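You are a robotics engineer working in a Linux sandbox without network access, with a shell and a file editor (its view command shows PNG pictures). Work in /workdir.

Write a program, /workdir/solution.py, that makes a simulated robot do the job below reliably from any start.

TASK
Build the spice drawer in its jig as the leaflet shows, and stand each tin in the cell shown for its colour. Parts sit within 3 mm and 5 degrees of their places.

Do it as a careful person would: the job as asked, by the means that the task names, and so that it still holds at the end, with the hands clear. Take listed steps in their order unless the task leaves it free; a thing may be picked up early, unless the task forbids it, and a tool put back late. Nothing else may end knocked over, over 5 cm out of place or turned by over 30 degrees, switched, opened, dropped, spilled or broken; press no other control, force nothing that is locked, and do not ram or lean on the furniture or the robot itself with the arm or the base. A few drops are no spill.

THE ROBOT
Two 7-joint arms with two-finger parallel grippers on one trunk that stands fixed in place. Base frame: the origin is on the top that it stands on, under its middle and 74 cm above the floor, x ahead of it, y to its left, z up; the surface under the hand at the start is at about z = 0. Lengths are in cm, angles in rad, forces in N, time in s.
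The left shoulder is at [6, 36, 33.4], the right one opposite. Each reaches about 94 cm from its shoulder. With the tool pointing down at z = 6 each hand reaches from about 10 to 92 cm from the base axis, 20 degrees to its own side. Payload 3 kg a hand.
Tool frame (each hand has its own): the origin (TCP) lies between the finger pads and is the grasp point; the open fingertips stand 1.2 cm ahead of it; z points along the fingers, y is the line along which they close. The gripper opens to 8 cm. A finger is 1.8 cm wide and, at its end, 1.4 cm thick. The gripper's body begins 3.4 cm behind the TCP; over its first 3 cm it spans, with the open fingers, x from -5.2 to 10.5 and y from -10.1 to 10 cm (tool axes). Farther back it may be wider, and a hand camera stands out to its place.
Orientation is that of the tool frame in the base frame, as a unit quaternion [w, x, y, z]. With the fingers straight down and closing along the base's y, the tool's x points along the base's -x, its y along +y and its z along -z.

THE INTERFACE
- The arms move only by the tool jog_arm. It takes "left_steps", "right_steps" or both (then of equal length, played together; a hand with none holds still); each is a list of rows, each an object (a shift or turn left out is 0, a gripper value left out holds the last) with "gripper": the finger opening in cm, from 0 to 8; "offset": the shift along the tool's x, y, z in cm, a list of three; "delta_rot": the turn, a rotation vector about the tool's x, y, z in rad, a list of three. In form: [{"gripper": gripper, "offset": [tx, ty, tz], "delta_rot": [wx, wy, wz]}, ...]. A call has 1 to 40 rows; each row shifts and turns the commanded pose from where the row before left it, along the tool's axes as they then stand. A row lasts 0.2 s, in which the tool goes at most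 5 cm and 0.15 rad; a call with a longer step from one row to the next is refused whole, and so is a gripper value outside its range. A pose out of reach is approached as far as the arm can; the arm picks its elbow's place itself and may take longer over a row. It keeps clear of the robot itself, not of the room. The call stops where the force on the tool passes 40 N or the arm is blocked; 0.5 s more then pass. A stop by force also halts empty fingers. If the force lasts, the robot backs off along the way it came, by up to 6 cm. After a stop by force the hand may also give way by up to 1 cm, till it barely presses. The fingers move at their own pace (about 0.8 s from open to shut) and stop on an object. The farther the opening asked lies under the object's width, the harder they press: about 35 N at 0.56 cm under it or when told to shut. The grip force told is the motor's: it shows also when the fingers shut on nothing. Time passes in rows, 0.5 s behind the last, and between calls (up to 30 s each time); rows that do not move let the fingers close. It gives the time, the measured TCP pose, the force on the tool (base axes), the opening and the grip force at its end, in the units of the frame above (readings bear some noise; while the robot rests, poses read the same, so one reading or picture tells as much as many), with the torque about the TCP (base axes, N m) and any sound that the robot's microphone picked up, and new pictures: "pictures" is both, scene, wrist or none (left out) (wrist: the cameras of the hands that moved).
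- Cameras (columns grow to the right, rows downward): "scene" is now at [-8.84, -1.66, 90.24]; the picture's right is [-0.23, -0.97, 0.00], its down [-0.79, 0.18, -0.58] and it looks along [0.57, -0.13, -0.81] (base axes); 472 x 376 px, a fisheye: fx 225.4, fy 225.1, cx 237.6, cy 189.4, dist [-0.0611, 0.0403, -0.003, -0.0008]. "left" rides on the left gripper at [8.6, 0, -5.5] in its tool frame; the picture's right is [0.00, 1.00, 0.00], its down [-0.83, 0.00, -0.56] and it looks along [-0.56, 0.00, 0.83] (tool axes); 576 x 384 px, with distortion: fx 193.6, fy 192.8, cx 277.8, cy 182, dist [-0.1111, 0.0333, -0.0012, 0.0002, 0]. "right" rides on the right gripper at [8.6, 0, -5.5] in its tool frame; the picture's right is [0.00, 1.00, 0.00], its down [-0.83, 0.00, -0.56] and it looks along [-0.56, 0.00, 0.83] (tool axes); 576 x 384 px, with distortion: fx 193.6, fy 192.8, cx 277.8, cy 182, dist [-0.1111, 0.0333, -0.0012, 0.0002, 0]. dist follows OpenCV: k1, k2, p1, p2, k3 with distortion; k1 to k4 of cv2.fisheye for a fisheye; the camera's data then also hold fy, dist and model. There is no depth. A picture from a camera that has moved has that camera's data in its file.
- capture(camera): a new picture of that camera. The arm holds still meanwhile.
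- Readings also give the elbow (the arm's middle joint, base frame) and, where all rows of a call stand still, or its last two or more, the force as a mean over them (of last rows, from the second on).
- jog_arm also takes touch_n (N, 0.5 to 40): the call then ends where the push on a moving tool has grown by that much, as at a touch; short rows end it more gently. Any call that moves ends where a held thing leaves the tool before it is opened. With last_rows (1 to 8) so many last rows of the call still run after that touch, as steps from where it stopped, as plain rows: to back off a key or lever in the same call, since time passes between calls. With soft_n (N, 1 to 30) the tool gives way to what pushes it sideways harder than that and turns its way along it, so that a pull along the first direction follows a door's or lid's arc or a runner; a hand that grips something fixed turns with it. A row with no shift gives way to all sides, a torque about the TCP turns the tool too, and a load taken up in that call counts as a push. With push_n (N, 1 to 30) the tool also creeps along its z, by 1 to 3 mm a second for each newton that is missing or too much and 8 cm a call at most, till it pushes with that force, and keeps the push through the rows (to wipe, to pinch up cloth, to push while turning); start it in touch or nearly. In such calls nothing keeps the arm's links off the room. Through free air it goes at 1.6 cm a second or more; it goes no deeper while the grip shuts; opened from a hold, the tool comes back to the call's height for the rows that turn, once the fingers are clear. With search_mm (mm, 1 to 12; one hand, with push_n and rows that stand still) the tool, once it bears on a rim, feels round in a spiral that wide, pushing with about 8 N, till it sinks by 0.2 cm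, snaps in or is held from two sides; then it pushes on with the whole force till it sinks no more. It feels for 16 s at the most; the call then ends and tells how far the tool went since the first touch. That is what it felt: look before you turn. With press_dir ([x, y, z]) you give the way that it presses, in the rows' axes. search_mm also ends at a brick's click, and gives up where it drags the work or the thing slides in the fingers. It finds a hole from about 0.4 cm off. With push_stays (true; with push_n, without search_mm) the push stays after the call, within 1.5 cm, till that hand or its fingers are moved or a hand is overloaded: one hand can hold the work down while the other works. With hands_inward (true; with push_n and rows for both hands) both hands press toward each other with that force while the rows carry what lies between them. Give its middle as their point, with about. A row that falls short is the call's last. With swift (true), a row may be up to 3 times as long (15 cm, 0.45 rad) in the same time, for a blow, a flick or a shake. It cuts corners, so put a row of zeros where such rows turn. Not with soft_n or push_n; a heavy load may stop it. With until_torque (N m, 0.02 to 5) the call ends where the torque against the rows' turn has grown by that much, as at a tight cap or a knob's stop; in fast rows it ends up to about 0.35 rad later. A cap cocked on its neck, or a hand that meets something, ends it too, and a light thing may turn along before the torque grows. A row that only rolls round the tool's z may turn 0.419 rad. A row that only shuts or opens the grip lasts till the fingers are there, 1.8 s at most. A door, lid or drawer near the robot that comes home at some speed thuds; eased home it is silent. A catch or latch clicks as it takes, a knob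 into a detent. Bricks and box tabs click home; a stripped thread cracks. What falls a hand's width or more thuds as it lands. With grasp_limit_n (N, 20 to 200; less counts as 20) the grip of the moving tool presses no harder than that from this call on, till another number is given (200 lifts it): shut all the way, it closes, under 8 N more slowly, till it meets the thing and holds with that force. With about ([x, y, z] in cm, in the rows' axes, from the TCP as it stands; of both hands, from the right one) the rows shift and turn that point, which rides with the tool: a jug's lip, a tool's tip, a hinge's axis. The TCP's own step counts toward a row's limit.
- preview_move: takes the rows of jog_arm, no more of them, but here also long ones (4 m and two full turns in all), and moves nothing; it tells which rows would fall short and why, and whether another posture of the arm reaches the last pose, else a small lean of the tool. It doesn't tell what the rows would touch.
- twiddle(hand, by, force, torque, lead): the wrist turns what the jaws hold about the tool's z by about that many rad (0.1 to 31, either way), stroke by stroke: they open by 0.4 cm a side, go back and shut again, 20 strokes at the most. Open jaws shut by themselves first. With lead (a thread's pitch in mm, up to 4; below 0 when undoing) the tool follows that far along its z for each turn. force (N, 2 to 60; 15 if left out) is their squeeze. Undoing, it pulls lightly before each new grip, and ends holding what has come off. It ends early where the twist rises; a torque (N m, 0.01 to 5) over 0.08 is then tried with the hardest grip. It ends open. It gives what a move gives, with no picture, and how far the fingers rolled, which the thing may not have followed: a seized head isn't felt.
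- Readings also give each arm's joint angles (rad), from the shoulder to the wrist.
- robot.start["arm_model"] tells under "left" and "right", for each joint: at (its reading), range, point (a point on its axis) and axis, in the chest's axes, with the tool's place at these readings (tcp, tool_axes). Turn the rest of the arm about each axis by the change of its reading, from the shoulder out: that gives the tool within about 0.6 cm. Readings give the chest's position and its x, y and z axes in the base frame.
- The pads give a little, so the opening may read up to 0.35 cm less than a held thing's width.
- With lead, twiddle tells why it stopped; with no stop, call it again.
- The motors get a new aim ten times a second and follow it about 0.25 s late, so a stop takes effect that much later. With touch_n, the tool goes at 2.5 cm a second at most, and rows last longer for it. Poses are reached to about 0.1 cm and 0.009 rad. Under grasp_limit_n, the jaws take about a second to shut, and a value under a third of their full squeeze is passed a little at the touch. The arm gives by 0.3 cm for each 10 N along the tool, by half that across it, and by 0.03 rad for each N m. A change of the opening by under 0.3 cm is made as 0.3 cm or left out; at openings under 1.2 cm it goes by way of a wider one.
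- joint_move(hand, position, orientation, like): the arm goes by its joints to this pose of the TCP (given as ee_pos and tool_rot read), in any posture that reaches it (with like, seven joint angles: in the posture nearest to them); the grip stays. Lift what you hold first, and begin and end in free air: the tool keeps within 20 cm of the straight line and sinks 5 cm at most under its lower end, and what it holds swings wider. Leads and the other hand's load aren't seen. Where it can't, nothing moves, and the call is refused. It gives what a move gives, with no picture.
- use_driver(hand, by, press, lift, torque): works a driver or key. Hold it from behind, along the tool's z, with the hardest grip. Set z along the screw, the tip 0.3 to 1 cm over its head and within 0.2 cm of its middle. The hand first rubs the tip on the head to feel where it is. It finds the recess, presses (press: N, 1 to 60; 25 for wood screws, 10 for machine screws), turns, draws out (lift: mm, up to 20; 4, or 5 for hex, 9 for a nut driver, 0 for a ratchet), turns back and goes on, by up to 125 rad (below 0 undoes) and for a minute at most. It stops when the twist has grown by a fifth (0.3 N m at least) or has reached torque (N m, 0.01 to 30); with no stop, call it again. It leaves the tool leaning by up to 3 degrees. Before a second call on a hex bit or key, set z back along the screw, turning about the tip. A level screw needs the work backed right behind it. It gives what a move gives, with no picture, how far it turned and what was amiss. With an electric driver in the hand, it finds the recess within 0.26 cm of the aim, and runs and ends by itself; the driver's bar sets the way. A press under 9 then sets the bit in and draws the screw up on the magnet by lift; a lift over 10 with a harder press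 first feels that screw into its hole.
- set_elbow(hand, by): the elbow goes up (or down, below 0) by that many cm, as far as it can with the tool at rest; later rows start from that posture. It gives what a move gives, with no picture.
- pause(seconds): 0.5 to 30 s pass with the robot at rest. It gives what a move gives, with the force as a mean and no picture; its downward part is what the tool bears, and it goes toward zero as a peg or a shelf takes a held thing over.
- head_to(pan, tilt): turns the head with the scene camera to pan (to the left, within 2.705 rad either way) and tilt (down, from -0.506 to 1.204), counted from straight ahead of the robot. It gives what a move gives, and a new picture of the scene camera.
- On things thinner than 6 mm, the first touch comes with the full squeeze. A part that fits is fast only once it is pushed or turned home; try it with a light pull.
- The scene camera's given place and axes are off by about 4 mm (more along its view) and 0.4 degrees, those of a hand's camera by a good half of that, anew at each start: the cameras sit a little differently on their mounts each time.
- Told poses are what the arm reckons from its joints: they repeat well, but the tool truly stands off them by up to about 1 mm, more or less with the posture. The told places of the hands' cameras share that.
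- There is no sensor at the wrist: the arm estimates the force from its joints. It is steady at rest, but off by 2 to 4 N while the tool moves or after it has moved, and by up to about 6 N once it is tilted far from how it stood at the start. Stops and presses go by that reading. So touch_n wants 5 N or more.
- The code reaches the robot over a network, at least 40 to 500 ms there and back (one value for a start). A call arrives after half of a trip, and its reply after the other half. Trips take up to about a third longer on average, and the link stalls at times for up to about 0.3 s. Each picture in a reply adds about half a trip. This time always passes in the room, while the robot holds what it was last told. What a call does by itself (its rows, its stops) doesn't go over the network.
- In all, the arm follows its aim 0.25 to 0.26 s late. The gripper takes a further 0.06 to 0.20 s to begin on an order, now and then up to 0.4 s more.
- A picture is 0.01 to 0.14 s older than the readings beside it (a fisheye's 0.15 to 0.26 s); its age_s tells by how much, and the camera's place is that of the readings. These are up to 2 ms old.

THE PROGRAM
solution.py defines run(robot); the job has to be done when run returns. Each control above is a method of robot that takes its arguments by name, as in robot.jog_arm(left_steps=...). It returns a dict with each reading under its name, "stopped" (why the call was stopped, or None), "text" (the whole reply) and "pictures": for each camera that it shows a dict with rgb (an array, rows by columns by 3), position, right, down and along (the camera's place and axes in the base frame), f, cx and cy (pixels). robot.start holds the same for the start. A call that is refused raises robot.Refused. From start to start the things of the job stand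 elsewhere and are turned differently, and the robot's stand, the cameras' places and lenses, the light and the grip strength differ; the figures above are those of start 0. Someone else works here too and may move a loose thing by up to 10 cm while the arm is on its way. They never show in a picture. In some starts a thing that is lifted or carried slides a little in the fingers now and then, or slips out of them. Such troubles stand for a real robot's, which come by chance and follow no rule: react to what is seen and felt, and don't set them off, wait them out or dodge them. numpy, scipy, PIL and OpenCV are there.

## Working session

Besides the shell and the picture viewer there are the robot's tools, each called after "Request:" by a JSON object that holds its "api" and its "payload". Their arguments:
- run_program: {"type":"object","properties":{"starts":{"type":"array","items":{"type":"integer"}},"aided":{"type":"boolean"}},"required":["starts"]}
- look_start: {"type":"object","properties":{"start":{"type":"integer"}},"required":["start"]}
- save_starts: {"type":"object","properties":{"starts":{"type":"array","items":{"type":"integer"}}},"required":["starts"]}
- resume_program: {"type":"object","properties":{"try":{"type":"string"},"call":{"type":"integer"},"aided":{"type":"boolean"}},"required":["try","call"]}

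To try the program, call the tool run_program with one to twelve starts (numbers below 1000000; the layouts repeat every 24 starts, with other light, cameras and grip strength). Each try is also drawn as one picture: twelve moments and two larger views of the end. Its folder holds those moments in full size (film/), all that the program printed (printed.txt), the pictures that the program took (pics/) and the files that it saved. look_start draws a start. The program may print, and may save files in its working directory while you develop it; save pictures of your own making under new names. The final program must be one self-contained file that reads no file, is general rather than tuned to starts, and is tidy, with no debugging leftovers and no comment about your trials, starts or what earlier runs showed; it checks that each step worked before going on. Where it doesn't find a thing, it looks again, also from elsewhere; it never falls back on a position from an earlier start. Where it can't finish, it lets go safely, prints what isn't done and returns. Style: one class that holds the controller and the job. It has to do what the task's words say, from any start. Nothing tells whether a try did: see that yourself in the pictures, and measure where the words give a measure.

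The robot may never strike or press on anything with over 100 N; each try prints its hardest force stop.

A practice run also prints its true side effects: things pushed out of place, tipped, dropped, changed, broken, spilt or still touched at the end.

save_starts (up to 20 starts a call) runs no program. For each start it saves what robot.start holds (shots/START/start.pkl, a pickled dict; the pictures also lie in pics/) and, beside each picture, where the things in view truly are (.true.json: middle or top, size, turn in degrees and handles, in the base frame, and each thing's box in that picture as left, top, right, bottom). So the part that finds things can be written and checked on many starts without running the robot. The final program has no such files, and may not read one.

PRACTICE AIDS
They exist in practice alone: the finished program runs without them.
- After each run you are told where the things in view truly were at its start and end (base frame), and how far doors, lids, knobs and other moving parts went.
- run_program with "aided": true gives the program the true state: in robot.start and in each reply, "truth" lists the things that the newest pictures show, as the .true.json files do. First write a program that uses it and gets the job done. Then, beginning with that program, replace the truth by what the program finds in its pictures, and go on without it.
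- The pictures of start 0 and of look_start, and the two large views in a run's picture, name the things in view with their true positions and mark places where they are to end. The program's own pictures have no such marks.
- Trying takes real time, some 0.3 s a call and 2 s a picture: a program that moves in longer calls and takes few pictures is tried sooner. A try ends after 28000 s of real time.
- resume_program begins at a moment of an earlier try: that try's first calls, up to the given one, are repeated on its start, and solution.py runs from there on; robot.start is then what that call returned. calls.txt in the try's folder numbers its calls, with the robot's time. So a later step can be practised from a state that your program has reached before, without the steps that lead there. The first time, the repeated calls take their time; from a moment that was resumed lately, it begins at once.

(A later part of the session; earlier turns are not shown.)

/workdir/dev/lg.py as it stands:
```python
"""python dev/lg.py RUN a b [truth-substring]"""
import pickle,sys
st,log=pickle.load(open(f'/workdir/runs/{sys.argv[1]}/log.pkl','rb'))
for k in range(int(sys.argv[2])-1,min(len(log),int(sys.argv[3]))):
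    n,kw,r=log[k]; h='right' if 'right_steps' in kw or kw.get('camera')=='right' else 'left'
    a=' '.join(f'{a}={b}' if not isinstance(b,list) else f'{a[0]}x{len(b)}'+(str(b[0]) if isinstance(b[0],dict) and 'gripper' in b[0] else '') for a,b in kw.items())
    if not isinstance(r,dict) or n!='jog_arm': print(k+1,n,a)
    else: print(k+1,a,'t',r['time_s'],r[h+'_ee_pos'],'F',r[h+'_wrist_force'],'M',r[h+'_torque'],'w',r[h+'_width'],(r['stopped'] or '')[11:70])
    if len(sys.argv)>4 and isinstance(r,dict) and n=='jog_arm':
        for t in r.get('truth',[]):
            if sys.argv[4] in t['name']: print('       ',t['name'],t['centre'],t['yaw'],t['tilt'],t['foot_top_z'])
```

Request:
{"api": "run_program", "payload": {"starts": [105,106,107,108,109,110,111,112,113,114,115,116]}}

```text
start 105: the program ran to its end; ended at 1610 s after 832 calls; force stops 0; side effects: none; picture: runs/058_start105/film.png
truly, at the start (base frame, cm): drawer side middle [37.1, 23.5, 3.2], turned 0.0 degrees; drawer side middle [37.1, 27.2, 3.2], turned 0.0 degrees; drawer back middle [37.5, 30.9, 3.2], turned 0.0 degrees; long divider middle [37.5, 34.6, 2.4], turned 0.0 degrees; long divider middle [37.5, 38.3, 2.4], turned 0.0 degrees; short divider middle [29.0, 42.0, 2.4], turned 0.0 degrees; short divider middle [29.0, 45.7, 2.4], turned 0.0 degrees; short divider middle [45.9, 42.0, 2.4], turned 0.0 degrees; short divider middle [45.9, 45.7, 2.4], turned 0.0 degrees; paprika tin middle [21.8, -43.1, 3.5], turned 75.0 degrees; sage tin middle [38.8, -44.0, 3.5], turned 175.0 degrees; turmeric tin middle [11.9, -2.2, 3.5], turned -164.0 degrees; pepper tin middle [36.3, -22.7, 3.5], turned 73.0 degrees; mace tin middle [51.9, -41.9, 3.5], turned 167.0 degrees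; juniper tin middle [56.6, -24.2, 3.5], turned 125.0 degrees; salt tin middle [16.4, -25.1, 3.5], turned 135.0 degrees
truly, at the end (base frame, cm): drawer side middle [39.6, 17.3, 3.4], turned 0.0 degrees; drawer side middle [39.6, -13.3, 3.4], turned 0.0 degrees; drawer back middle [47.6, 1.9, 3.4], turned -90.0 degrees; long divider middle [41.2, 2.0, 2.6], turned -90.0 degrees; long divider middle [35.2, 2.0, 2.6], turned -90.0 degrees; short divider middle [40.7, 5.0, 2.6], turned 0.0 degrees; short divider middle [40.7, 11.0, 2.6], turned 0.0 degrees; short divider middle [40.7, -7.0, 2.6], turned 0.0 degrees; short divider middle [40.7, -1.0, 2.6], turned 0.0 degrees; paprika tin middle [44.2, 13.9, 4.3], turned -145.0 degrees; sage tin middle [44.2, 8.0, 4.3], turned -126.0 degrees; turmeric tin middle [44.2, 2.0, 4.3], turned -114.0 degrees; pepper tin middle [44.1, -4.1, 4.3], turned 93.0 degrees; mace tin middle [44.2, -10.0, 4.3], turned -154.0 degrees; juniper tin middle [38.1, 13.9, 4.3], turned -139.0 degrees; salt tin middle [38.2, 8.0, 4.3], turned -25.0 degrees
END|9|10|cpu 234||#181 front long has slipped out of th|#202 front long has slipped out of th|#275 short 1 has slipped out of the f|#569 tin 6 has slipped out of the fin|#591 tin 6 has slipped out of the fin|#633 tin 6 lies on the table and may

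start 106: the program ran to its end; ended at 1089 s after 645 calls; force stops 0; side effects: none; picture: runs/058_start106/film.png
truly, at the start (base frame, cm): drawer side middle [37.1, 28.5, 3.2], turned 0.0 degrees; drawer side middle [37.1, 32.2, 3.2], turned 0.0 degrees; drawer back middle [37.5, 35.9, 3.2], turned 0.0 degrees; long divider middle [37.5, 39.6, 2.4], turned 0.0 degrees; long divider middle [37.5, 43.3, 2.4], turned 0.0 degrees; short divider middle [29.0, 47.0, 2.4], turned 0.0 degrees; short divider middle [29.0, 50.7, 2.4], turned 0.0 degrees; short divider middle [45.9, 47.0, 2.4], turned 0.0 degrees; short divider middle [45.9, 50.7, 2.4], turned 0.0 degrees; paprika tin middle [16.7, -5.0, 3.5], turned 65.0 degrees; sage tin middle [32.8, -18.0, 3.5], turned 70.0 degrees; turmeric tin middle [28.6, -28.0, 3.5], turned 130.0 degrees; pepper tin middle [54.1, -35.3, 3.5], turned 65.0 degrees; mace tin middle [40.3, -25.3, 3.5], turned -84.0 degrees; juniper tin middle [53.7, -25.1, 3.5], turned -30.0 degrees; salt tin middle [18.5, 9.1, 3.5], turned 61.0 degrees
truly, at the end (base frame, cm): drawer side middle [39.5, 22.3, 3.4], turned 0.0 degrees; drawer side middle [39.5, -8.3, 3.4], turned 0.0 degrees; drawer back middle [47.5, 6.9, 3.4], turned -90.0 degrees; long divider middle [41.2, 6.9, 2.6], turned -90.0 degrees; long divider middle [35.2, 6.9, 2.6], turned -90.0 degrees; short divider middle [40.6, 9.9, 2.6], turned 0.0 degrees; short divider middle [40.6, 15.9, 2.6], turned 0.0 degrees; short divider middle [40.6, -2.1, 2.6], turned 0.0 degrees; short divider middle [40.6, 3.9, 2.6], turned 0.0 degrees; paprika tin middle [44.2, 18.9, 4.3], turned 95.0 degrees; sage tin middle [44.1, 12.9, 4.3], turned 100.0 degrees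; turmeric tin middle [44.1, 7.1, 4.3], turned 50.0 degrees; pepper tin middle [44.1, 0.9, 4.3], turned 105.0 degrees; mace tin middle [44.1, -4.9, 4.3], turned -65.0 degrees; juniper tin middle [38.1, 18.9, 4.3], turned 20.0 degrees; salt tin middle [38.2, 12.9, 4.3], turned 52.0 degrees
END|9|10|cpu 124||#230 short 1 does not go into its slo|#384 short 4 does not go into its slo

start 107: the program ran to its end; ended at 1056 s after 596 calls; force stops 0; side effects: none; picture: runs/058_start107/film.png
truly, at the start (base frame, cm): drawer side middle [37.1, 38.5, 3.2], turned 0.0 degrees; drawer side middle [37.1, 42.2, 3.2], turned 0.0 degrees; drawer back middle [37.5, 45.9, 3.2], turned 0.0 degrees; long divider middle [37.5, 49.6, 2.4], turned 0.0 degrees; long divider middle [37.5, 53.3, 2.4], turned 0.0 degrees; short divider middle [29.0, 57.0, 2.4], turned 0.0 degrees; short divider middle [29.0, 60.7, 2.4], turned 0.0 degrees; short divider middle [45.9, 57.0, 2.4], turned 0.0 degrees; short divider middle [45.9, 60.7, 2.4], turned 0.0 degrees; paprika tin middle [12.4, 10.4, 3.5], turned 30.0 degrees; sage tin middle [48.4, -22.2, 3.5], turned -117.0 degrees; turmeric tin middle [13.0, -0.3, 3.5], turned -130.0 degrees; pepper tin middle [38.1, -9.9, 3.5], turned -150.0 degrees; mace tin middle [35.6, -17.9, 3.5], turned 109.0 degrees; juniper tin middle [42.3, -36.0, 3.5], turned -142.0 degrees; salt tin middle [26.4, -17.0, 3.5], turned -161.0 degrees
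truly, at the end (base frame, cm): drawer side middle [39.5, 32.3, 3.4], turned 0.0 degrees; drawer side middle [39.5, 1.7, 3.4], turned 0.0 degrees; drawer back middle [47.5, 16.9, 3.4], turned -90.0 degrees; long divider middle [41.2, 17.0, 2.6], turned -90.0 degrees; long divider middle [35.2, 17.0, 2.6], turned -90.0 degrees; short divider middle [40.6, 19.9, 2.6], turned 0.0 degrees; short divider middle [40.6, 26.0, 2.6], turned 0.0 degrees; short divider middle [40.6, 8.0, 2.6], turned 0.0 degrees; short divider middle [40.6, 14.0, 2.6], turned 0.0 degrees; paprika tin middle [44.2, 28.9, 4.3], turned -61.0 degrees; sage tin middle [44.2, 23.0, 4.3], turned -77.0 degrees; turmeric tin middle [44.2, 17.0, 4.3], turned -70.0 degrees; pepper tin middle [44.1, 10.9, 4.3], turned -138.0 degrees; mace tin middle [44.1, 4.9, 4.3], turned 130.0 degrees; juniper tin middle [38.2, 29.0, 4.3], turned -81.0 degrees; salt tin middle [38.2, 23.1, 4.3], turned 139.0 degrees
END|9|10|cpu 136||#461 tin 8 is not where it was

start 108: the program ran to its end; ended at 1030 s after 538 calls; force stops 0; side effects: none; picture: runs/058_start108/film.png
truly, at the start (base frame, cm): drawer side middle [37.1, 28.5, 3.2], turned 0.0 degrees; drawer side middle [37.1, 32.2, 3.2], turned 0.0 degrees; drawer back middle [37.5, 35.9, 3.2], turned 0.0 degrees; long divider middle [37.5, 39.6, 2.4], turned 0.0 degrees; long divider middle [37.5, 43.3, 2.4], turned 0.0 degrees; short divider middle [29.0, 47.0, 2.4], turned 0.0 degrees; short divider middle [29.0, 50.7, 2.4], turned 0.0 degrees; short divider middle [45.9, 47.0, 2.4], turned 0.0 degrees; short divider middle [45.9, 50.7, 2.4], turned 0.0 degrees; paprika tin middle [16.1, -22.3, 3.5], turned -163.0 degrees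; sage tin middle [42.1, -40.0, 3.5], turned -134.0 degrees; turmeric tin middle [19.5, 18.4, 3.5], turned 59.0 degrees; pepper tin middle [16.6, -12.7, 3.5], turned 171.0 degrees; mace tin middle [32.7, -34.7, 3.5], turned -100.0 degrees; juniper tin middle [41.5, -19.5, 3.5], turned 114.0 degrees; salt tin middle [50.7, -25.0, 3.5], turned -130.0 degrees
truly, at the end (base frame, cm): drawer side middle [39.7, 22.3, 3.4], turned 0.0 degrees; drawer side middle [39.6, -8.4, 3.4], turned 0.0 degrees; drawer back middle [47.6, 6.9, 3.4], turned -90.0 degrees; long divider middle [41.3, 7.0, 2.6], turned -90.0 degrees; long divider middle [35.3, 7.0, 2.6], turned -90.0 degrees; short divider middle [40.8, 10.0, 2.6], turned 0.0 degrees; short divider middle [40.8, 16.0, 2.6], turned 0.0 degrees; short divider middle [40.7, -2.0, 2.6], turned 0.0 degrees; short divider middle [40.7, 4.0, 2.6], turned 0.0 degrees; paprika tin middle [44.3, 19.0, 4.3], turned -103.0 degrees; sage tin middle [44.3, 12.9, 4.3], turned -75.0 degrees; turmeric tin middle [44.3, 7.0, 4.3], turned 138.0 degrees; pepper tin middle [44.3, 1.1, 4.3], turned 170.0 degrees; mace tin middle [44.2, -5.1, 4.3], turned -39.0 degrees; juniper tin middle [38.2, 19.0, 4.3], turned 153.0 degrees; salt tin middle [38.3, 13.0, 4.3], turned -80.0 degrees
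END|9|10|cpu 110|

start 109: the program ran to its end; ended at 1062 s after 651 calls; force stops 0; side effects: none; picture: runs/058_start109/film.png
truly, at the start (base frame, cm): drawer side middle [37.1, 18.5, 3.2], turned 0.0 degrees; drawer side middle [37.1, 22.2, 3.2], turned 0.0 degrees; drawer back middle [37.5, 25.9, 3.2], turned 0.0 degrees; long divider middle [37.5, 29.6, 2.4], turned 0.0 degrees; long divider middle [37.5, 33.3, 2.4], turned 0.0 degrees; short divider middle [29.0, 37.0, 2.4], turned 0.0 degrees; short divider middle [29.0, 40.7, 2.4], turned 0.0 degrees; short divider middle [45.9, 37.0, 2.4], turned 0.0 degrees; short divider middle [45.9, 40.7, 2.4], turned 0.0 degrees; paprika tin middle [20.0, -35.8, 3.5], turned -86.0 degrees; sage tin middle [35.4, -37.7, 3.5], turned 59.0 degrees; turmeric tin middle [14.6, 4.8, 3.5], turned 145.0 degrees; pepper tin middle [62.3, -43.7, 3.5], turned -58.0 degrees; mace tin middle [33.2, -26.6, 3.5], turned -36.0 degrees; juniper tin middle [45.2, -26.7, 3.5], turned -141.0 degrees; salt tin middle [21.4, -26.7, 3.5], turned -1.0 degrees
truly, at the end (base frame, cm): drawer side middle [39.5, 12.3, 3.4], turned 0.0 degrees; drawer side middle [39.6, -18.4, 3.4], turned 0.0 degrees; drawer back middle [47.5, -3.1, 3.4], turned -90.0 degrees; long divider middle [41.2, -3.1, 2.6], turned -90.0 degrees; long divider middle [35.2, -3.1, 2.6], turned -90.0 degrees; short divider middle [40.6, -0.1, 2.6], turned 0.0 degrees; short divider middle [40.7, -12.1, 2.6], turned 0.0 degrees; short divider middle [40.7, -6.1, 2.6], turned 0.0 degrees; paprika tin middle [44.1, 9.0, 4.3], turned 23.0 degrees; sage tin middle [44.1, 3.0, 4.3], turned 100.0 degrees; turmeric tin middle [44.1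, -3.1, 4.3], turned 99.0 degrees; pepper tin middle [44.1, -9.1, 4.3], turned -19.0 degrees; mace tin middle [44.1, -15.0, 4.3], turned -16.0 degrees; juniper tin middle [38.2, 9.0, 4.3], turned -102.0 degrees; salt tin middle [38.1, 2.9, 4.3], turned 39.0 degrees; cloves tin middle [38.1, -3.0, 4.3], turned -133.0 degrees
END|9|10|cpu 124||#305 short 4 sticks in its lane|#407 tin 3 is not where it was

start 110: the program ran to its end; ended at 1448 s after 759 calls; force stops 0; side effects: none; picture: runs/058_start110/film.png
truly, at the start (base frame, cm): drawer side middle [37.1, 18.5, 3.2], turned 0.0 degrees; drawer side middle [37.1, 22.2, 3.2], turned 0.0 degrees; drawer back middle [37.5, 25.9, 3.2], turned 0.0 degrees; long divider middle [37.5, 29.6, 2.4], turned 0.0 degrees; long divider middle [37.5, 33.3, 2.4], turned 0.0 degrees; short divider middle [29.0, 37.0, 2.4], turned 0.0 degrees; short divider middle [29.0, 40.7, 2.4], turned 0.0 degrees; short divider middle [45.9, 37.0, 2.4], turned 0.0 degrees; short divider middle [45.9, 40.7, 2.4], turned 0.0 degrees; paprika tin middle [44.3, -50.6, 3.5], turned 136.0 degrees; sage tin middle [57.0, -29.0, 3.5], turned -116.0 degrees; turmeric tin middle [20.6, -41.0, 3.5], turned -89.0 degrees; pepper tin middle [35.2, -49.4, 3.5], turned -137.0 degrees; mace tin middle [35.4, -26.6, 3.5], turned -92.0 degrees; juniper tin middle [43.2, -29.1, 3.5], turned -40.0 degrees; salt tin middle [39.0, -38.7, 3.5], turned -51.0 degrees
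truly, at the end (base frame, cm): drawer side middle [39.5, 12.3, 3.4], turned 0.0 degrees; drawer side middle [39.5, -18.4, 3.4], turned 0.0 degrees; drawer back middle [47.5, -3.1, 3.4], turned -90.0 degrees; long divider middle [41.1, -3.1, 2.6], turned -90.0 degrees; long divider middle [35.1, -3.1, 2.6], turned -90.0 degrees; short divider middle [40.6, 0.0, 2.6], turned 0.0 degrees; short divider middle [40.6, 5.9, 2.6], turned 0.0 degrees; short divider middle [40.6, -12.0, 2.6], turned 0.0 degrees; short divider middle [40.5, -6.0, 2.6], turned 0.0 degrees; paprika tin middle [44.3, 9.0, 4.3], turned -154.0 degrees; sage tin middle [44.3, 3.2, 4.3], turned -86.0 degrees; turmeric tin middle [44.2, -3.0, 4.3], turned 103.0 degrees; pepper tin middle [44.2, -9.1, 4.3], turned -76.0 degrees; mace tin middle [44.3, -15.0, 4.3], turned -84.0 degrees; juniper tin middle [38.3, 8.9, 4.3], turned 1.0 degrees; salt tin middle [38.2, 3.0, 4.3], turned 9.0 degrees
END|9|10|cpu 159||#109 right side does not go into its |#184 rear long does not go into its s|#245 front long does not go into its |#265 front long does not go into its |#308 front long has slipped out of th|#603 tin 5 has slipped out of the fin

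start 111: the program ran to its end; ended at 893 s after 559 calls; force stops 0; side effects: none; picture: runs/058_start111/film.png
truly, at the start (base frame, cm): drawer side middle [37.1, 18.5, 3.2], turned 0.0 degrees; drawer side middle [37.1, 22.2, 3.2], turned 0.0 degrees; drawer back middle [37.5, 25.9, 3.2], turned 0.0 degrees; long divider middle [37.5, 29.6, 2.4], turned 0.0 degrees; long divider middle [37.5, 33.3, 2.4], turned 0.0 degrees; short divider middle [29.0, 37.0, 2.4], turned 0.0 degrees; short divider middle [29.0, 40.7, 2.4], turned 0.0 degrees; short divider middle [45.9, 37.0, 2.4], turned 0.0 degrees; short divider middle [45.9, 40.7, 2.4], turned 0.0 degrees; paprika tin middle [70.4, -31.9, 3.5], turned -84.0 degrees; sage tin middle [20.2, -41.3, 3.5], turned -125.0 degrees; turmeric tin middle [21.4, -26.7, 3.5], turned -114.0 degrees; pepper tin middle [31.6, -40.3, 3.5], turned -141.0 degrees; mace tin middle [29.6, -53.1, 3.5], turned 39.0 degrees; juniper tin middle [33.1, -31.5, 3.5], turned -68.0 degrees; salt tin middle [19.1, -2.2, 3.5], turned -162.0 degrees
truly, at the end (base frame, cm): drawer side middle [39.6, 12.3, 3.4], turned 0.0 degrees; drawer side middle [39.6, -18.3, 3.4], turned 0.0 degrees; drawer back middle [47.6, -3.0, 3.4], turned -90.0 degrees; long divider middle [41.3, -3.0, 2.6], turned -90.0 degrees; long divider middle [35.3, -2.9, 2.6], turned -90.0 degrees; short divider middle [40.7, 0.0, 2.6], turned -1.0 degrees; short divider middle [40.7, 6.0, 2.6], turned -1.0 degrees; short divider middle [40.7, -12.0, 2.6], turned -1.0 degrees; short divider middle [40.7, -6.0, 2.6], turned -1.0 degrees; paprika tin middle [44.1, 9.0, 4.3], turned -69.0 degrees; sage tin middle [44.4, 3.0, 4.3],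 turned 56.0 degrees; turmeric tin middle [44.4, -3.1, 4.3], turned 46.0 degrees; pepper tin middle [44.2, -9.0, 4.3], turned -82.0 degrees; mace tin middle [44.3, -14.9, 4.3], turned 109.0 degrees; juniper tin middle [38.2, 9.0, 4.3], turned 2.0 degrees; salt tin middle [38.2, 3.1, 4.3], turned 179.0 degrees
END|9|10|cpu 112||#330 tin 1 is not where it was

start 112: the program ran to its end; ended at 893 s after 537 calls; force stops 0; side effects: none; picture: runs/058_start112/film.png
truly, at the start (base frame, cm): drawer side middle [37.1, 18.5, 3.2], turned 0.0 degrees; drawer side middle [37.1, 22.2, 3.2], turned 0.0 degrees; drawer back middle [37.5, 25.9, 3.2], turned 0.0 degrees; long divider middle [37.5, 29.6, 2.4], turned 0.0 degrees; long divider middle [37.5, 33.3, 2.4], turned 0.0 degrees; short divider middle [29.0, 37.0, 2.4], turned 0.0 degrees; short divider middle [29.0, 40.7, 2.4], turned 0.0 degrees; short divider middle [45.9, 37.0, 2.4], turned 0.0 degrees; short divider middle [45.9, 40.7, 2.4], turned 0.0 degrees; paprika tin middle [37.6, -48.7, 3.5], turned -133.0 degrees; sage tin middle [22.7, -41.1, 3.5], turned 32.0 degrees; turmeric tin middle [17.0, -18.1, 3.5], turned -160.0 degrees; pepper tin middle [25.7, -26.8, 3.5], turned 94.0 degrees; mace tin middle [36.7, -31.8, 3.5], turned -95.0 degrees; juniper tin middle [44.7, -38.7, 3.5], turned 124.0 degrees; salt tin middle [20.3, -1.8, 3.5], turned -4.0 degrees
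truly, at the end (base frame, cm): drawer side middle [39.5, 12.3, 3.4], turned 0.0 degrees; drawer side middle [39.5, -18.3, 3.4], turned 0.0 degrees; drawer back middle [47.5, -3.0, 3.4], turned -90.0 degrees; long divider middle [41.1, -3.0, 2.6], turned -90.0 degrees; long divider middle [35.1, -3.0, 2.6], turned -90.0 degrees; short divider middle [40.6, 0.0, 2.6], turned 0.0 degrees; short divider middle [40.5, 6.0, 2.6], turned 0.0 degrees; short divider middle [40.6, -12.0, 2.6], turned 0.0 degrees; short divider middle [40.6, -6.0, 2.6], turned 0.0 degrees; paprika tin middle [44.2, 9.0, 4.3], turned -63.0 degrees; sage tin middle [44.2, 2.9, 4.3], turned -139.0 degrees; turmeric tin middle [44.2, -3.0, 4.3], turned -129.0 degrees; pepper tin middle [44.2, -9.0, 4.3], turned 164.0 degrees; mace tin middle [44.1, -15.0, 4.3], turned -75.0 degrees; juniper tin middle [38.1, 9.0, 4.3], turned -175.0 degrees; salt tin middle [38.2, 3.0, 4.3], turned -43.0 degrees
END|9|10|cpu 113|

start 113: the program ran to its end; ended at 1413 s after 740 calls; force stops 0; side effects: none; picture: runs/058_start113/film.png
truly, at the start (base frame, cm): drawer side middle [32.1, 18.5, 3.2], turned 0.0 degrees; drawer side middle [32.1, 22.2, 3.2], turned 0.0 degrees; drawer back middle [32.5, 25.9, 3.2], turned 0.0 degrees; long divider middle [32.5, 29.6, 2.4], turned 0.0 degrees; long divider middle [32.5, 33.3, 2.4], turned 0.0 degrees; short divider middle [24.0, 37.0, 2.4], turned 0.0 degrees; short divider middle [24.0, 40.7, 2.4], turned 0.0 degrees; short divider middle [40.9, 37.0, 2.4], turned 0.0 degrees; short divider middle [40.9, 40.7, 2.4], turned 0.0 degrees; paprika tin middle [0.3, -11.2, 3.5], turned -141.0 degrees; sage tin middle [22.8, -46.7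, 3.5], turned 21.0 degrees; turmeric tin middle [11.3, -20.9, 3.5], turned -67.0 degrees; pepper tin middle [22.7, -28.5, 3.5], turned 65.0 degrees; mace tin middle [36.5, -28.6, 3.5], turned 117.0 degrees; juniper tin middle [52.1, -39.7, 3.5], turned -80.0 degrees; salt tin middle [40.3, -40.9, 3.5], turned 142.0 degrees
truly, at the end (base frame, cm): drawer side middle [34.5, 12.4, 3.4], turned 0.0 degrees; drawer side middle [34.5, -18.3, 3.4], turned 0.0 degrees; drawer back middle [42.5, -2.9, 3.4], turned -90.0 degrees; long divider middle [36.2, -2.9, 2.6], turned -90.0 degrees; long divider middle [30.2, -2.8, 2.6], turned -90.0 degrees; short divider middle [35.6, 6.1, 2.6], turned 0.0 degrees; short divider middle [35.7, -11.9, 2.6], turned 0.0 degrees; short divider middle [35.6, -5.9, 2.6], turned 0.0 degrees; paprika tin middle [39.3, 9.1, 4.3], turned 31.0 degrees; sage tin middle [39.1, 3.0, 4.3], turned -169.0 degrees; turmeric tin middle [39.2, -3.0, 4.3], turned 23.0 degrees; pepper tin middle [39.3, -9.0, 4.3], turned -106.0 degrees; mace tin middle [39.2, -14.9, 4.3], turned 129.0 degrees; juniper tin middle [33.1, 9.0, 4.3], turned -11.0 degrees; salt tin middle [33.2, 3.0, 4.3], turned -157.0 degrees; cloves tin middle [33.2, -2.9, 4.3], turned -131.0 degrees
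END|9|10|cpu 143||#163 back does not go into its slots|#439 right hand does not get to its g|#562 tin 5 has slipped out of the fin|#586 tin 5 has slipped out of the fin

start 114: the program ran to its end; ended at 917 s after 555 calls; force stops 0; side effects: none; picture: runs/058_start114/film.png
truly, at the start (base frame, cm): drawer side middle [37.1, 28.5, 3.2], turned 0.0 degrees; drawer side middle [37.1, 32.2, 3.2], turned 0.0 degrees; drawer back middle [37.5, 35.9, 3.2], turned 0.0 degrees; long divider middle [37.5, 39.6, 2.4], turned 0.0 degrees; long divider middle [37.5, 43.3, 2.4], turned 0.0 degrees; short divider middle [29.0, 47.0, 2.4], turned 0.0 degrees; short divider middle [29.0, 50.7, 2.4], turned 0.0 degrees; short divider middle [45.9, 47.0, 2.4], turned 0.0 degrees; short divider middle [45.9, 50.7, 2.4], turned 0.0 degrees; paprika tin middle [49.1, -28.1, 3.5], turned -127.0 degrees; sage tin middle [52.3, -40.3, 3.5], turned 95.0 degrees; turmeric tin middle [32.8, -39.8, 3.5], turned 105.0 degrees; pepper tin middle [26.3, -15.6, 3.5], turned -135.0 degrees; mace tin middle [14.2, -1.1, 3.5], turned 166.0 degrees; juniper tin middle [40.2, -39.2, 3.5], turned 115.0 degrees; salt tin middle [42.4, -15.5, 3.5], turned 52.0 degrees
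truly, at the end (base frame, cm): drawer side middle [39.7, 22.3, 3.4], turned 0.0 degrees; drawer side middle [39.6, -8.3, 3.4], turned 0.0 degrees; drawer back middle [47.6, 6.9, 3.4], turned -90.0 degrees; long divider middle [41.3, 7.0, 2.6], turned -90.0 degrees; long divider middle [35.3, 7.0, 2.6], turned -90.0 degrees; short divider middle [40.7, 10.0, 2.6], turned 0.0 degrees; short divider middle [40.8, 16.0, 2.6], turned 0.0 degrees; short divider middle [40.7, -2.0, 2.6], turned 0.0 degrees; short divider middle [40.7, 4.0, 2.6], turned 0.0 degrees; paprika tin middle [44.3, 19.1, 4.3], turned -88.0 degrees; sage tin middle [44.3, 13.0, 4.3], turned 155.0 degrees; turmeric tin middle [44.3, 6.9, 4.3], turned -178.0 degrees; pepper tin middle [44.3, 1.0, 4.3], turned -104.0 degrees; mace tin middle [44.3, -4.9, 4.3], turned 126.0 degrees; juniper tin middle [38.3, 19.0, 4.3], turned -175.0 degrees; salt tin middle [38.3, 13.0, 4.3], turned 82.0 degrees
END|9|10|cpu 116|

start 115: the program ran to its end; ended at 1110 s after 593 calls; force stops 0; side effects: none; picture: runs/058_start115/film.png
truly, at the start (base frame, cm): drawer side middle [37.1, 18.5, 3.2], turned 0.0 degrees; drawer side middle [37.1, 22.2, 3.2], turned 0.0 degrees; drawer back middle [37.5, 25.9, 3.2], turned 0.0 degrees; long divider middle [37.5, 29.6, 2.4], turned 0.0 degrees; long divider middle [37.5, 33.3, 2.4], turned 0.0 degrees; short divider middle [29.0, 37.0, 2.4], turned 0.0 degrees; short divider middle [29.0, 40.7, 2.4], turned 0.0 degrees; short divider middle [45.9, 37.0, 2.4], turned 0.0 degrees; short divider middle [45.9, 40.7, 2.4], turned 0.0 degrees; paprika tin middle [34.0, -43.1, 3.5], turned -149.0 degrees; sage tin middle [43.6, -49.2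, 3.5], turned 54.0 degrees; turmeric tin middle [10.0, -10.1, 3.5], turned 9.0 degrees; pepper tin middle [40.7, -31.9, 3.5], turned 23.0 degrees; mace tin middle [18.3, -41.1, 3.5], turned -120.0 degrees; juniper tin middle [52.4, -42.9, 3.5], turned 35.0 degrees; salt tin middle [30.5, -25.2, 3.5], turned 4.0 degrees
truly, at the end (base frame, cm): drawer side middle [39.5, 12.2, 3.4], turned 0.0 degrees; drawer side middle [39.7, -18.4, 3.4], turned 0.0 degrees; drawer back middle [47.6, -3.1, 3.4], turned -90.0 degrees; long divider middle [41.3, -3.1, 2.6], turned -90.0 degrees; long divider middle [35.3, -3.2, 2.6], turned -90.0 degrees; short divider middle [40.7, -0.1, 2.6], turned 0.0 degrees; short divider middle [40.7, 5.9, 2.6], turned 0.0 degrees; short divider middle [40.8, -12.1, 2.6], turned 0.0 degrees; short divider middle [40.7, -6.1, 2.6], turned 0.0 degrees; paprika tin middle [44.2, 8.9, 4.3], turned -79.0 degrees; sage tin middle [44.3, 2.9, 4.3], turned 108.0 degrees; turmeric tin middle [44.3, -3.1, 4.3], turned 70.0 degrees; pepper tin middle [44.4, -9.0, 4.3], turned 43.0 degrees; mace tin middle [44.4, -15.1, 4.3], turned 60.0 degrees; juniper tin middle [38.2, 9.0, 4.3], turned 82.0 degrees; salt tin middle [38.2, 2.9, 4.3], turned 24.0 degrees
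END|9|10|cpu 135||#264 short 3 sticks in its lane|#283 short 3 has slipped out of the f

start 116: the program ran to its end; ended at 1481 s after 848 calls; force stops 0; side effects: none; picture: runs/058_start116/film.png
truly, at the start (base frame, cm): drawer side middle [37.1, 28.5, 3.2], turned 0.0 degrees; drawer side middle [37.1, 32.2, 3.2], turned 0.0 degrees; drawer back middle [37.5, 35.9, 3.2], turned 0.0 degrees; long divider middle [37.5, 39.6, 2.4], turned 0.0 degrees; long divider middle [37.5, 43.3, 2.4], turned 0.0 degrees; short divider middle [29.0, 47.0, 2.4], turned 0.0 degrees; short divider middle [29.0, 50.7, 2.4], turned 0.0 degrees; short divider middle [45.9, 47.0, 2.4], turned 0.0 degrees; short divider middle [45.9, 50.7, 2.4], turned 0.0 degrees; paprika tin middle [9.6, -17.4, 3.5], turned 109.0 degrees; sage tin middle [37.0, -27.9, 3.5], turned -96.0 degrees; turmeric tin middle [27.3, -18.9, 3.5], turned -109.0 degrees; pepper tin middle [35.0, -16.2, 3.5], turned 92.0 degrees; mace tin middle [50.9, -25.0, 3.5], turned 64.0 degrees; juniper tin middle [42.7, -17.3, 3.5], turned 132.0 degrees; salt tin middle [17.6, -23.9, 3.5], turned -104.0 degrees
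truly, at the end (base frame, cm): drawer side middle [39.7, 22.3, 3.4], turned 0.0 degrees; drawer side middle [39.5, -8.3, 3.4], turned 0.0 degrees; drawer back middle [47.6, 7.0, 3.4], turned -90.0 degrees; long divider middle [41.3, 7.1, 2.6], turned -90.0 degrees; long divider middle [35.3, 7.1, 2.6], turned -90.0 degrees; short divider middle [40.7, 10.1, 2.6], turned 0.0 degrees; short divider middle [40.8, 16.1, 2.6], turned -1.0 degrees; short divider middle [40.6, -1.9, 2.6], turned 0.0 degrees; short divider middle [40.7, 4.1, 2.6], turned 0.0 degrees; paprika tin middle [44.4, 19.0, 4.3], turned -120.0 degrees; sage tin middle [44.2, 13.2, 4.3], turned -56.0 degrees; turmeric tin middle [44.2, 7.1, 4.3], turned -68.0 degrees; pepper tin middle [44.2, 1.1, 4.3], turned 104.0 degrees; mace tin middle [44.2, -4.8, 4.3], turned 94.0 degrees; juniper tin middle [38.2, 19.1, 4.3], turned 162.0 degrees; salt tin middle [38.2, 13.1, 4.3], turned -75.0 degrees
END|9|10|cpu 167||#353 tin 1 is not between the fingers|#394 tin 1 is where no hand can take
```

```bash
cd /workdir && python dev/ends.py 058 && for s in 105 110 111 113 115 116; do echo == $s; grep -h INSPECT runs/058_start$s/trace.txt; done; grep -n "tin 2\|cell 2" runs/058_start110/trace.txt | head; cat dev/ends.py
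```

```text
== 105
#830 INSPECT 1:0.10 1:0.03 1:0.06 1:0.15 1:0.07 1:0.12 1:0.01 1:0.08 1:0.03 1:0.09
== 110
#757 INSPECT 1:0.11 1:0.17 1:0.03 1:0.08 1:0.11 1:0.17 1:0.09 1:0.15 1:0.02 1:0.16
== 111
#556 INSPECT 1:0.18 1:0.16 1:0.17 1:0.08 1:0.11 1:0.06 1:0.08 1:0.02 1:0.04 1:0.10
== 113
#737 INSPECT 1:0.12 1:0.14 1:0.08 1:0.11 1:0.12 1:0.17 1:0.09 1:0.04 1:0.10 1:0.16
== 115
#591 INSPECT 1:0.07 1:0.06 1:0.07 1:0.12 1:0.08 1:0.05 1:0.03 1:0.12 1:0.06 1:0.06
== 116
#846 INSPECT 1:0.10 1:0.16 1:0.10 1:0.12 1:0.10 1:0.13 1:0.08 1:0.12 1:0.09 1:0.17
169:#539 PLAN tin for cell 2 [ 56.9  -29.12  -0.  ] right [51.35  0.13  6.81  0.56  0.3   0.  ] open 5.6 strain 0.00 6
"""ends.py RUNPREFIX: the drawer's cells as the last hand picture of each try shows them"""
import sys,glob,json,re; A=sys.argv; sys.argv=['x']
exec(open('/workdir/dev/ft.py').read())
ims=[]
for d in sorted(glob.glob(f'/workdir/runs/{A[1]}_start*'),key=lambda d:int(d.split('start')[1])):
    s=int(d.split('start')[1]); jx,jy=JJ(s)
    fs=sorted((f for f in glob.glob(d+'/pics/*.png') if 'scene' not in f),key=lambda f:int(os.path.basename(f).split('_')[0]))
    v=make_view(p:=load(fs[-1]),make_frame(told_pose(p)))
    im=plane(v,(jx+21,jy+19,6.5),(0,-0.1,0),(-0.1,0,0),380,240)
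    cv2.putText(im,str(s),(3,16),0,.6,(0,255,255),2); ims.append(im)
mont(ims,4,0.85)
```

View /workdir/tmp/m.png

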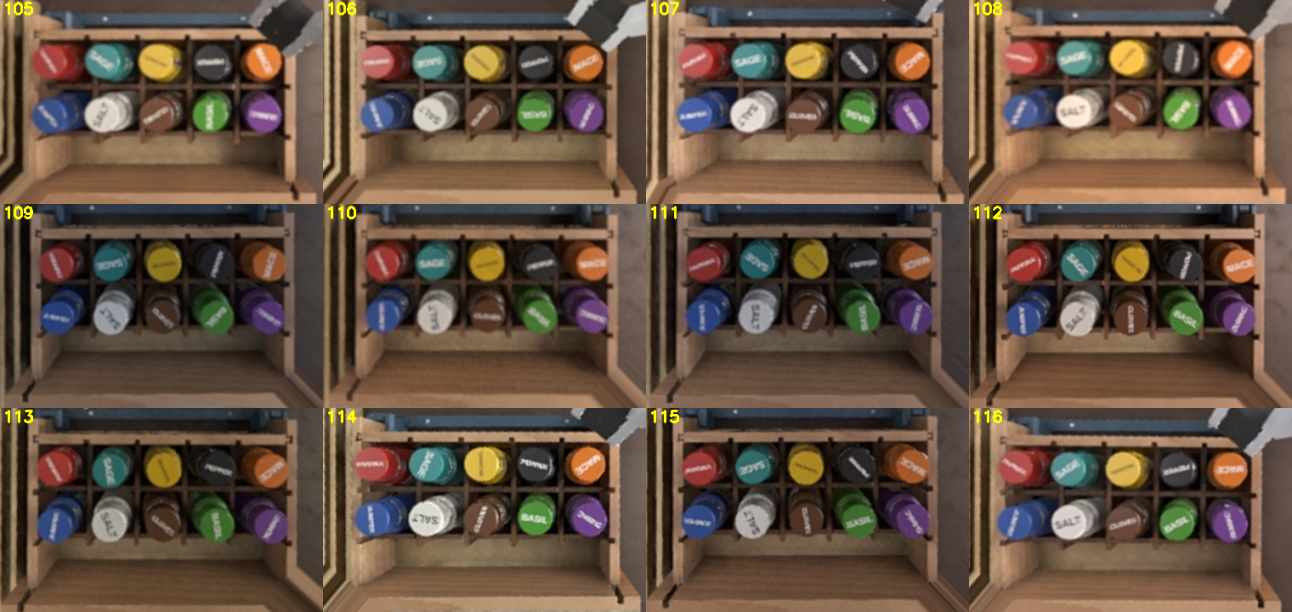

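```bash
cd /workdir && python dev/lg.py 058_start109 298 308 | cut -c1-230; echo; python dev/lg.py 058_start115 257 267 | cut -c1-230; echo; awk '/#34[0-9]/{f=1} f{print} /#47[0-9]/{exit}' runs/058_start116/trace.txt | cut -c1-200 | head -50
```

```text
298 lx19 t 513.5 [33.85, 40.52, 8.12] F [2.1, 0.7, -0.5] M [-0.08, 0.24, 0.07] w 1.99 
299 capture camera=left
300 lx5 touch_n=10 t 515.3 [34.22, 40.71, 5.83] F [-0.2, 0.1, -0.8] M [-0.03, 0.02, 0.09] w 1.99 
301 lx5 touch_n=10 t 516.9 [34.24, 40.74, 3.63] F [0.6, -1.3, -1.4] M [0.15, 0.2, 0.05] w 1.99 
302 lx1{'gripper': 0.0} t 518.1 [34.22, 40.7, 3.61] F [-0.1, -0.3, 0.0] M [0.02, 0.09, 0.08] w 0.59 
303 lx13 touch_n=15 t 519.6 [35.4, 40.69, 3.61] F [1.7, -0.2, -0.4] M [0.14, 0.14, 0.04] w 0.59 row 4 (left hand): the force on the tool changed by as much
304 lx1{'gripper': 2.0} t 520.6 [35.4, 40.67, 3.61] F [1.8, -0.2, -0.4] M [0.13, 0.16, 0.04] w 1.99 
305 lx3 t 522.2 [35.38, 40.7, 7.56] F [1.0, 1.2, -2.0] M [-0.07, 0.07, 0.0] w 1.99 
306 lx1{'gripper': 2.0} t 523.0 [35.41, 40.68, 7.57] F [1.2, 1.3, -1.9] M [-0.07, 0.09, 0.01] w 1.99 
307 preview_move lx5
308 lx5 t 525.0 [35.48, 40.76, 8.08] F [-0.6, -0.6, -0.7] M [0.05, 0.05, 0.08] w 1.99 

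257 lx19 t 491.6 [34.17, 36.79, 8.28] F [-1.3, -0.3, -0.2] M [-0.15, -0.17, 0.18] w 2.0 
258 capture camera=left
259 lx5 touch_n=10 t 493.8 [34.23, 37.01, 5.97] F [-1.2, -1.5, 0.8] M [0.07, -0.29, 0.26] w 2.0 
260 lx5 touch_n=10 t 495.6 [34.27, 37.03, 3.81] F [-2.5, -0.6, -1.4] M [-0.1, -0.23, 0.25] w 2.0 
261 lx1{'gripper': 0.0} t 496.9 [34.28, 37.0, 3.81] F [-2.3, -0.5, -1.4] M [-0.1, -0.24, 0.26] w 0.55 
262 lx13 touch_n=15 t 499.0 [36.3, 36.97, 3.81] F [-0.8, -0.7, 3.4] M [0.01, -0.32, 0.17] w 0.55 row 6 (left hand): the force on the tool changed by as much
263 lx1{'gripper': 2.0} t 500.4 [36.3, 36.97, 3.81] F [-1.6, -0.4, 0.5] M [-0.04, -0.26, 0.24] w 1.96 
264 lx3 t 501.8 [36.33, 36.99, 7.79] F [-2.6, 0.3, -1.2] M [-0.16, -0.41, 0.15] w 1.96 
265 lx1{'gripper': 2.0} t 502.7 [36.34, 36.99, 7.78] F [-2.7, 0.2, -1.2] M [-0.16, -0.4, 0.17] w 1.96 
266 preview_move lx5
267 lx5 t 504.9 [36.21, 36.96, 8.24] F [-2.4, -2.8, -1.4] M [0.39, -0.42, 0.37] w 1.96 

  #343 STOP stopped in row 9 (left hand): the force on the tool changed by as much as was asked; the commanded pose now li [42.82, 16.1, 5.63] [0.1, 0.0, -0.1]
  #344 seated short divider 4  t 709.7
#347 PLAN tin for cell 1 [  9.53 -17.2   -0.  ] left [53.31 -1.5   6.89 -0.59  0.55 -0.  ] open 5.6 strain 0.27 1
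  #348 tin left [  9.48 -17.16   0.09] moved [-0.05  0.04] merit 0.57 inJ  
#353 TROUBLE the tin for cell 1 is not between the fingers merit 0.57
#362 MATCH tin for cell 1 [  9.48 -17.16] merit 0.67 [  2.7  -23.58   2.92] yaw -147 tilt 113 
  #366 preview row 18: the arm would meet the other arm; short by 1.5 cm and 0.0 rad;
  #367 preview row 20: the arm would meet the other arm; short by 1.5 cm and 0.0 rad;
  #368 preview row 17: the arm would meet the other arm; short by 1.5 cm and 0.0 rad;
  #369 preview row 19: the arm would meet the other arm; short by 4.5 cm and 0.0 rad;
  #370 preview row 21: the arm would meet the other arm; short by 4.5 cm and 0.0 rad;
  #371 preview row 17: the arm would meet the other arm; short by 4.5 cm and 0.0 rad;
  #372 preview row 19: the arm would meet the other arm; short by 4.6 cm and 0.0 rad;
  #373 preview row 21: the arm would meet the other arm; short by 4.6 cm and 0.0 rad;
  #374 preview row 17: the arm would meet the other arm; short by 4.6 cm and 0.0 rad;
  #375 preview row 17: the arm is stretched; short by 4.0 cm and 0.052 rad; no clear 
  #376 preview row 19: the arm is stretched; short by 2.4 cm and 0.07 rad; no clear p
  #377 preview row 15: the arm is stretched; short by 2.4 cm and 0.035 rad; no clear 
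#377 MATCH tin for cell 1 [  2.7  -23.58] merit 0.00 [  9.48 -17.16   3.54] yaw 0 tilt 0 
#382 PLAN tin for cell 7 [ 17.52 -23.63   0.  ] right [16.91  0.82  6.88  0.05 -0.8   0.  ] open 5.6 strain 0.14 1
  #383 tin right [ 17.48 -23.81   0.01] moved [-0.04 -0.18] merit 0.67 inJ  
  #386 took right w 3.71 tool in thing [   0.04    0.      6.93   -0.   -234.16   -0.  ]
  #389 over [ 57.69 -33.    -0.02] [51.79  0.06 13.25  0.29 -0.8   0.  ]
  #392 STOP stopped in row 9 (right hand): the force on the tool changed by as much as was asked; the commanded pose now l [57.74, -33.06, 6.92] [0.4, -0.2, 4.6]
#394 TROUBLE the tin for cell 1 is where no hand can take it merit 0.67
  #399 preview row 25: the arm would meet the robot's body; short by 1.0 cm and 0.0 r
  #400 preview row 15: the arm would meet the robot's body; short by 1.0 cm and 0.0 r
  #401 preview row 28: the arm would meet the robot's body; short by 1.0 cm and 0.0 r
#401 MATCH tin for cell 1 [  4.65 -21.07] merit 0.00 [  2.7  -23.58   2.92] yaw -128 tilt 113 
  #405 preview row 32: the arm would meet the other arm; short by 2.7 cm and 0.0 rad;
  #406 preview row 18: the arm would meet the other arm; short by 2.5 cm and 0.0 rad;
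  #407 preview row 29: the arm would meet the other arm; short by 2.7 cm and 0.0 rad;
  #408 preview row 17: the arm would meet the other arm; short by 6.7 cm and 0.0 rad;
  #409 preview row 19: the arm would meet the other arm; short by 6.7 cm and 0.0 rad;
  #410 preview row 29: the arm would meet the other arm; short by 3.2 cm and 0.0 rad;
  #411 preview row 17: the arm would meet the other arm; short by 6.1 cm and 0.0 rad;
  #412 preview row 19: the arm would meet the other arm; short by 6.1 cm and 0.0 rad;
  #413 preview row 29: the arm would meet the other arm; short by 2.9 cm and 0.0 rad;
  #414 preview row 32: the arm would meet the other arm; short by 2.3 cm and 0.0 rad;
  #415 preview row 36: the arm would meet the other arm; short by 2.3 cm and 0.0 rad;
  #416 preview row 30: the arm would meet the other arm; short by 2.3 cm and 0.0 rad;
  #417 preview row 31: the arm would meet the other arm; short by 1.4 cm and 0.0 rad;
  #418 preview row 35: the arm would meet the other arm; short by 1.4 cm and 0.0 rad;
  #419 preview row 28: the arm would meet the other arm; short by 1.4 cm and 0.0 rad;
  #420 preview row 32: the arm would meet the other arm; short by 3.3 cm and 0.0 rad;
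  #421 preview row 18: the arm would meet the other arm; short by 3.4 cm and 0.0 rad;
  #422 preview row 29: the arm would meet the other arm; short by 3.1 cm and 0.0 rad;
  #423 preview row 18: the arm would meet the other arm; short by 4.0 cm and 0.0 rad;
  #424 preview row 21: the arm would meet the other arm; short by 4.0 cm and 0.0 rad;
  #425 preview row 17: the arm would meet the other arm; short by 4.0 cm and 0.0 rad;
```

```bash
cd /workdir && awk '/#42[0-9]/{f=1} f{print} /#47[0-9]/{exit}' runs/058_start113/trace.txt | cut -c1-200 | head -30; python dev/lg.py 058_start113 432 446 | cut -c1-230
```

```text
  #421 preview row 22: the arm would meet the robot's body; short by 5.4 cm and 0.0 r
  #422 preview row 23: the arm would meet the robot's body; short by 5.4 cm and 0.0 r
  #424 preview row 23: the arm would meet the robot's body; short by 0.9 cm and 0.0 r
  #425 preview row 24: the arm would meet the robot's body; short by 5.1 cm and 0.0 r
  #427 preview row 24: the arm would meet the robot's body; short by 0.8 cm and 0.0 r
  #428 preview row 21: joint 3, 7 at its end (1 is at the shoulder); short by 2.9 cm 
  #434 preview row 29: joint 2, 4 at its end (1 is at the shoulder); short by 0.9 cm 
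#439 TROUBLE the right hand does not get to its goal merit 0.00
  #440 preview row 34: the arm would meet the robot's body; short by 1.6 cm and 0.0 r
  #441 preview row 22: the arm would meet the robot's body; short by 5.2 cm and 0.0 r
  #442 preview row 1: the arm would meet the robot's body; short by 5.6 cm and 0.0 ra
  #443 preview row 1: the arm would meet the robot's body; short by 7.3 cm and 0.0 ra
  #444 preview row 1: the arm would meet the robot's body; short by 7.3 cm and 0.0 ra
  #445 preview row 1: the arm would meet the robot's body; short by 7.3 cm and 0.0 ra
  #446 preview row 35: the arm would meet the robot's body; short by 1.6 cm and 0.0 r
  #447 preview row 22: the arm would meet the robot's body; short by 5.2 cm and 0.0 r
  #448 preview row 1: the arm would meet the robot's body; short by 7.3 cm and 0.0 ra
  #449 preview row 1: the arm would meet the robot's body; short by 5.6 cm and 0.0 ra
  #450 preview row 1: the arm would meet the robot's body; short by 7.3 cm and 0.0 ra
  #451 preview row 1: the arm would meet the robot's body; short by 7.3 cm and 0.0 ra
  #452 preview row 36: the arm would meet the robot's body; short by 1.6 cm and 0.0 r
  #453 preview row 23: the arm would meet the robot's body; short by 5.2 cm and 0.0 r
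  #454 preview row 1: the arm would meet the robot's body; short by 5.6 cm and 0.0 ra
  #455 preview row 1: the arm would meet the robot's body; short by 7.3 cm and 0.0 ra
  #456 preview row 1: the arm would meet the robot's body; short by 7.3 cm and 0.0 ra
  #457 preview row 1: the arm would meet the robot's body; short by 7.3 cm and 0.0 ra
  #461 preview row 36: the arm would meet the robot's body; short by 2.9 cm and 0.0 r
  #462 preview row 20: the arm would meet the robot's body; short by 1.0 cm and 0.0 r
  #463 preview row 19: the arm would meet the robot's body; short by 4.7 cm and 0.0 r
  #464 preview row 21: the arm would meet the robot's body; short by 4.5 cm and 0.0 r
432 lx4 t 826.1 [30.05, 61.91, 42.04] F [-0.7, -0.5, -0.5] M [0.06, -0.04, 0.12] w 0.0 
433 joint_move hand=left px3 ox4 lx7
434 preview_move rx31
435 rx1{'gripper': 5.6} t 830.0 [29.99, -62.01, 34.76] F [0.3, -1.8, 0.2] M [0.2, 0.03, -0.02] w 5.6 
436 rx40 t 839.2 [11.58, -7.2, 17.04] F [2.2, -0.3, 0.9] M [0.05, 0.15, -0.13] w 5.6 
437 rx7 t 840.9 [4.37, -9.0, 17.09] F [1.7, -0.4, -0.8] M [0.1, 0.16, -0.07] w 5.6 
438 rx4 t 841.9 [4.4, -8.98, 17.07] F [2.1, -0.7, -1.0] M [0.11, 0.23, -0.06] w 5.6 
439 rx2 t 842.9 [4.4, -8.98, 17.08] F [2.1, -0.7, -1.0] M [0.14, 0.23, -0.05] w 5.6 
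440 preview_move rx37
441 preview_move rx23
442 preview_move rx21
443 preview_move rx25
444 preview_move rx26
445 preview_move rx31
446 preview_move rx38
```

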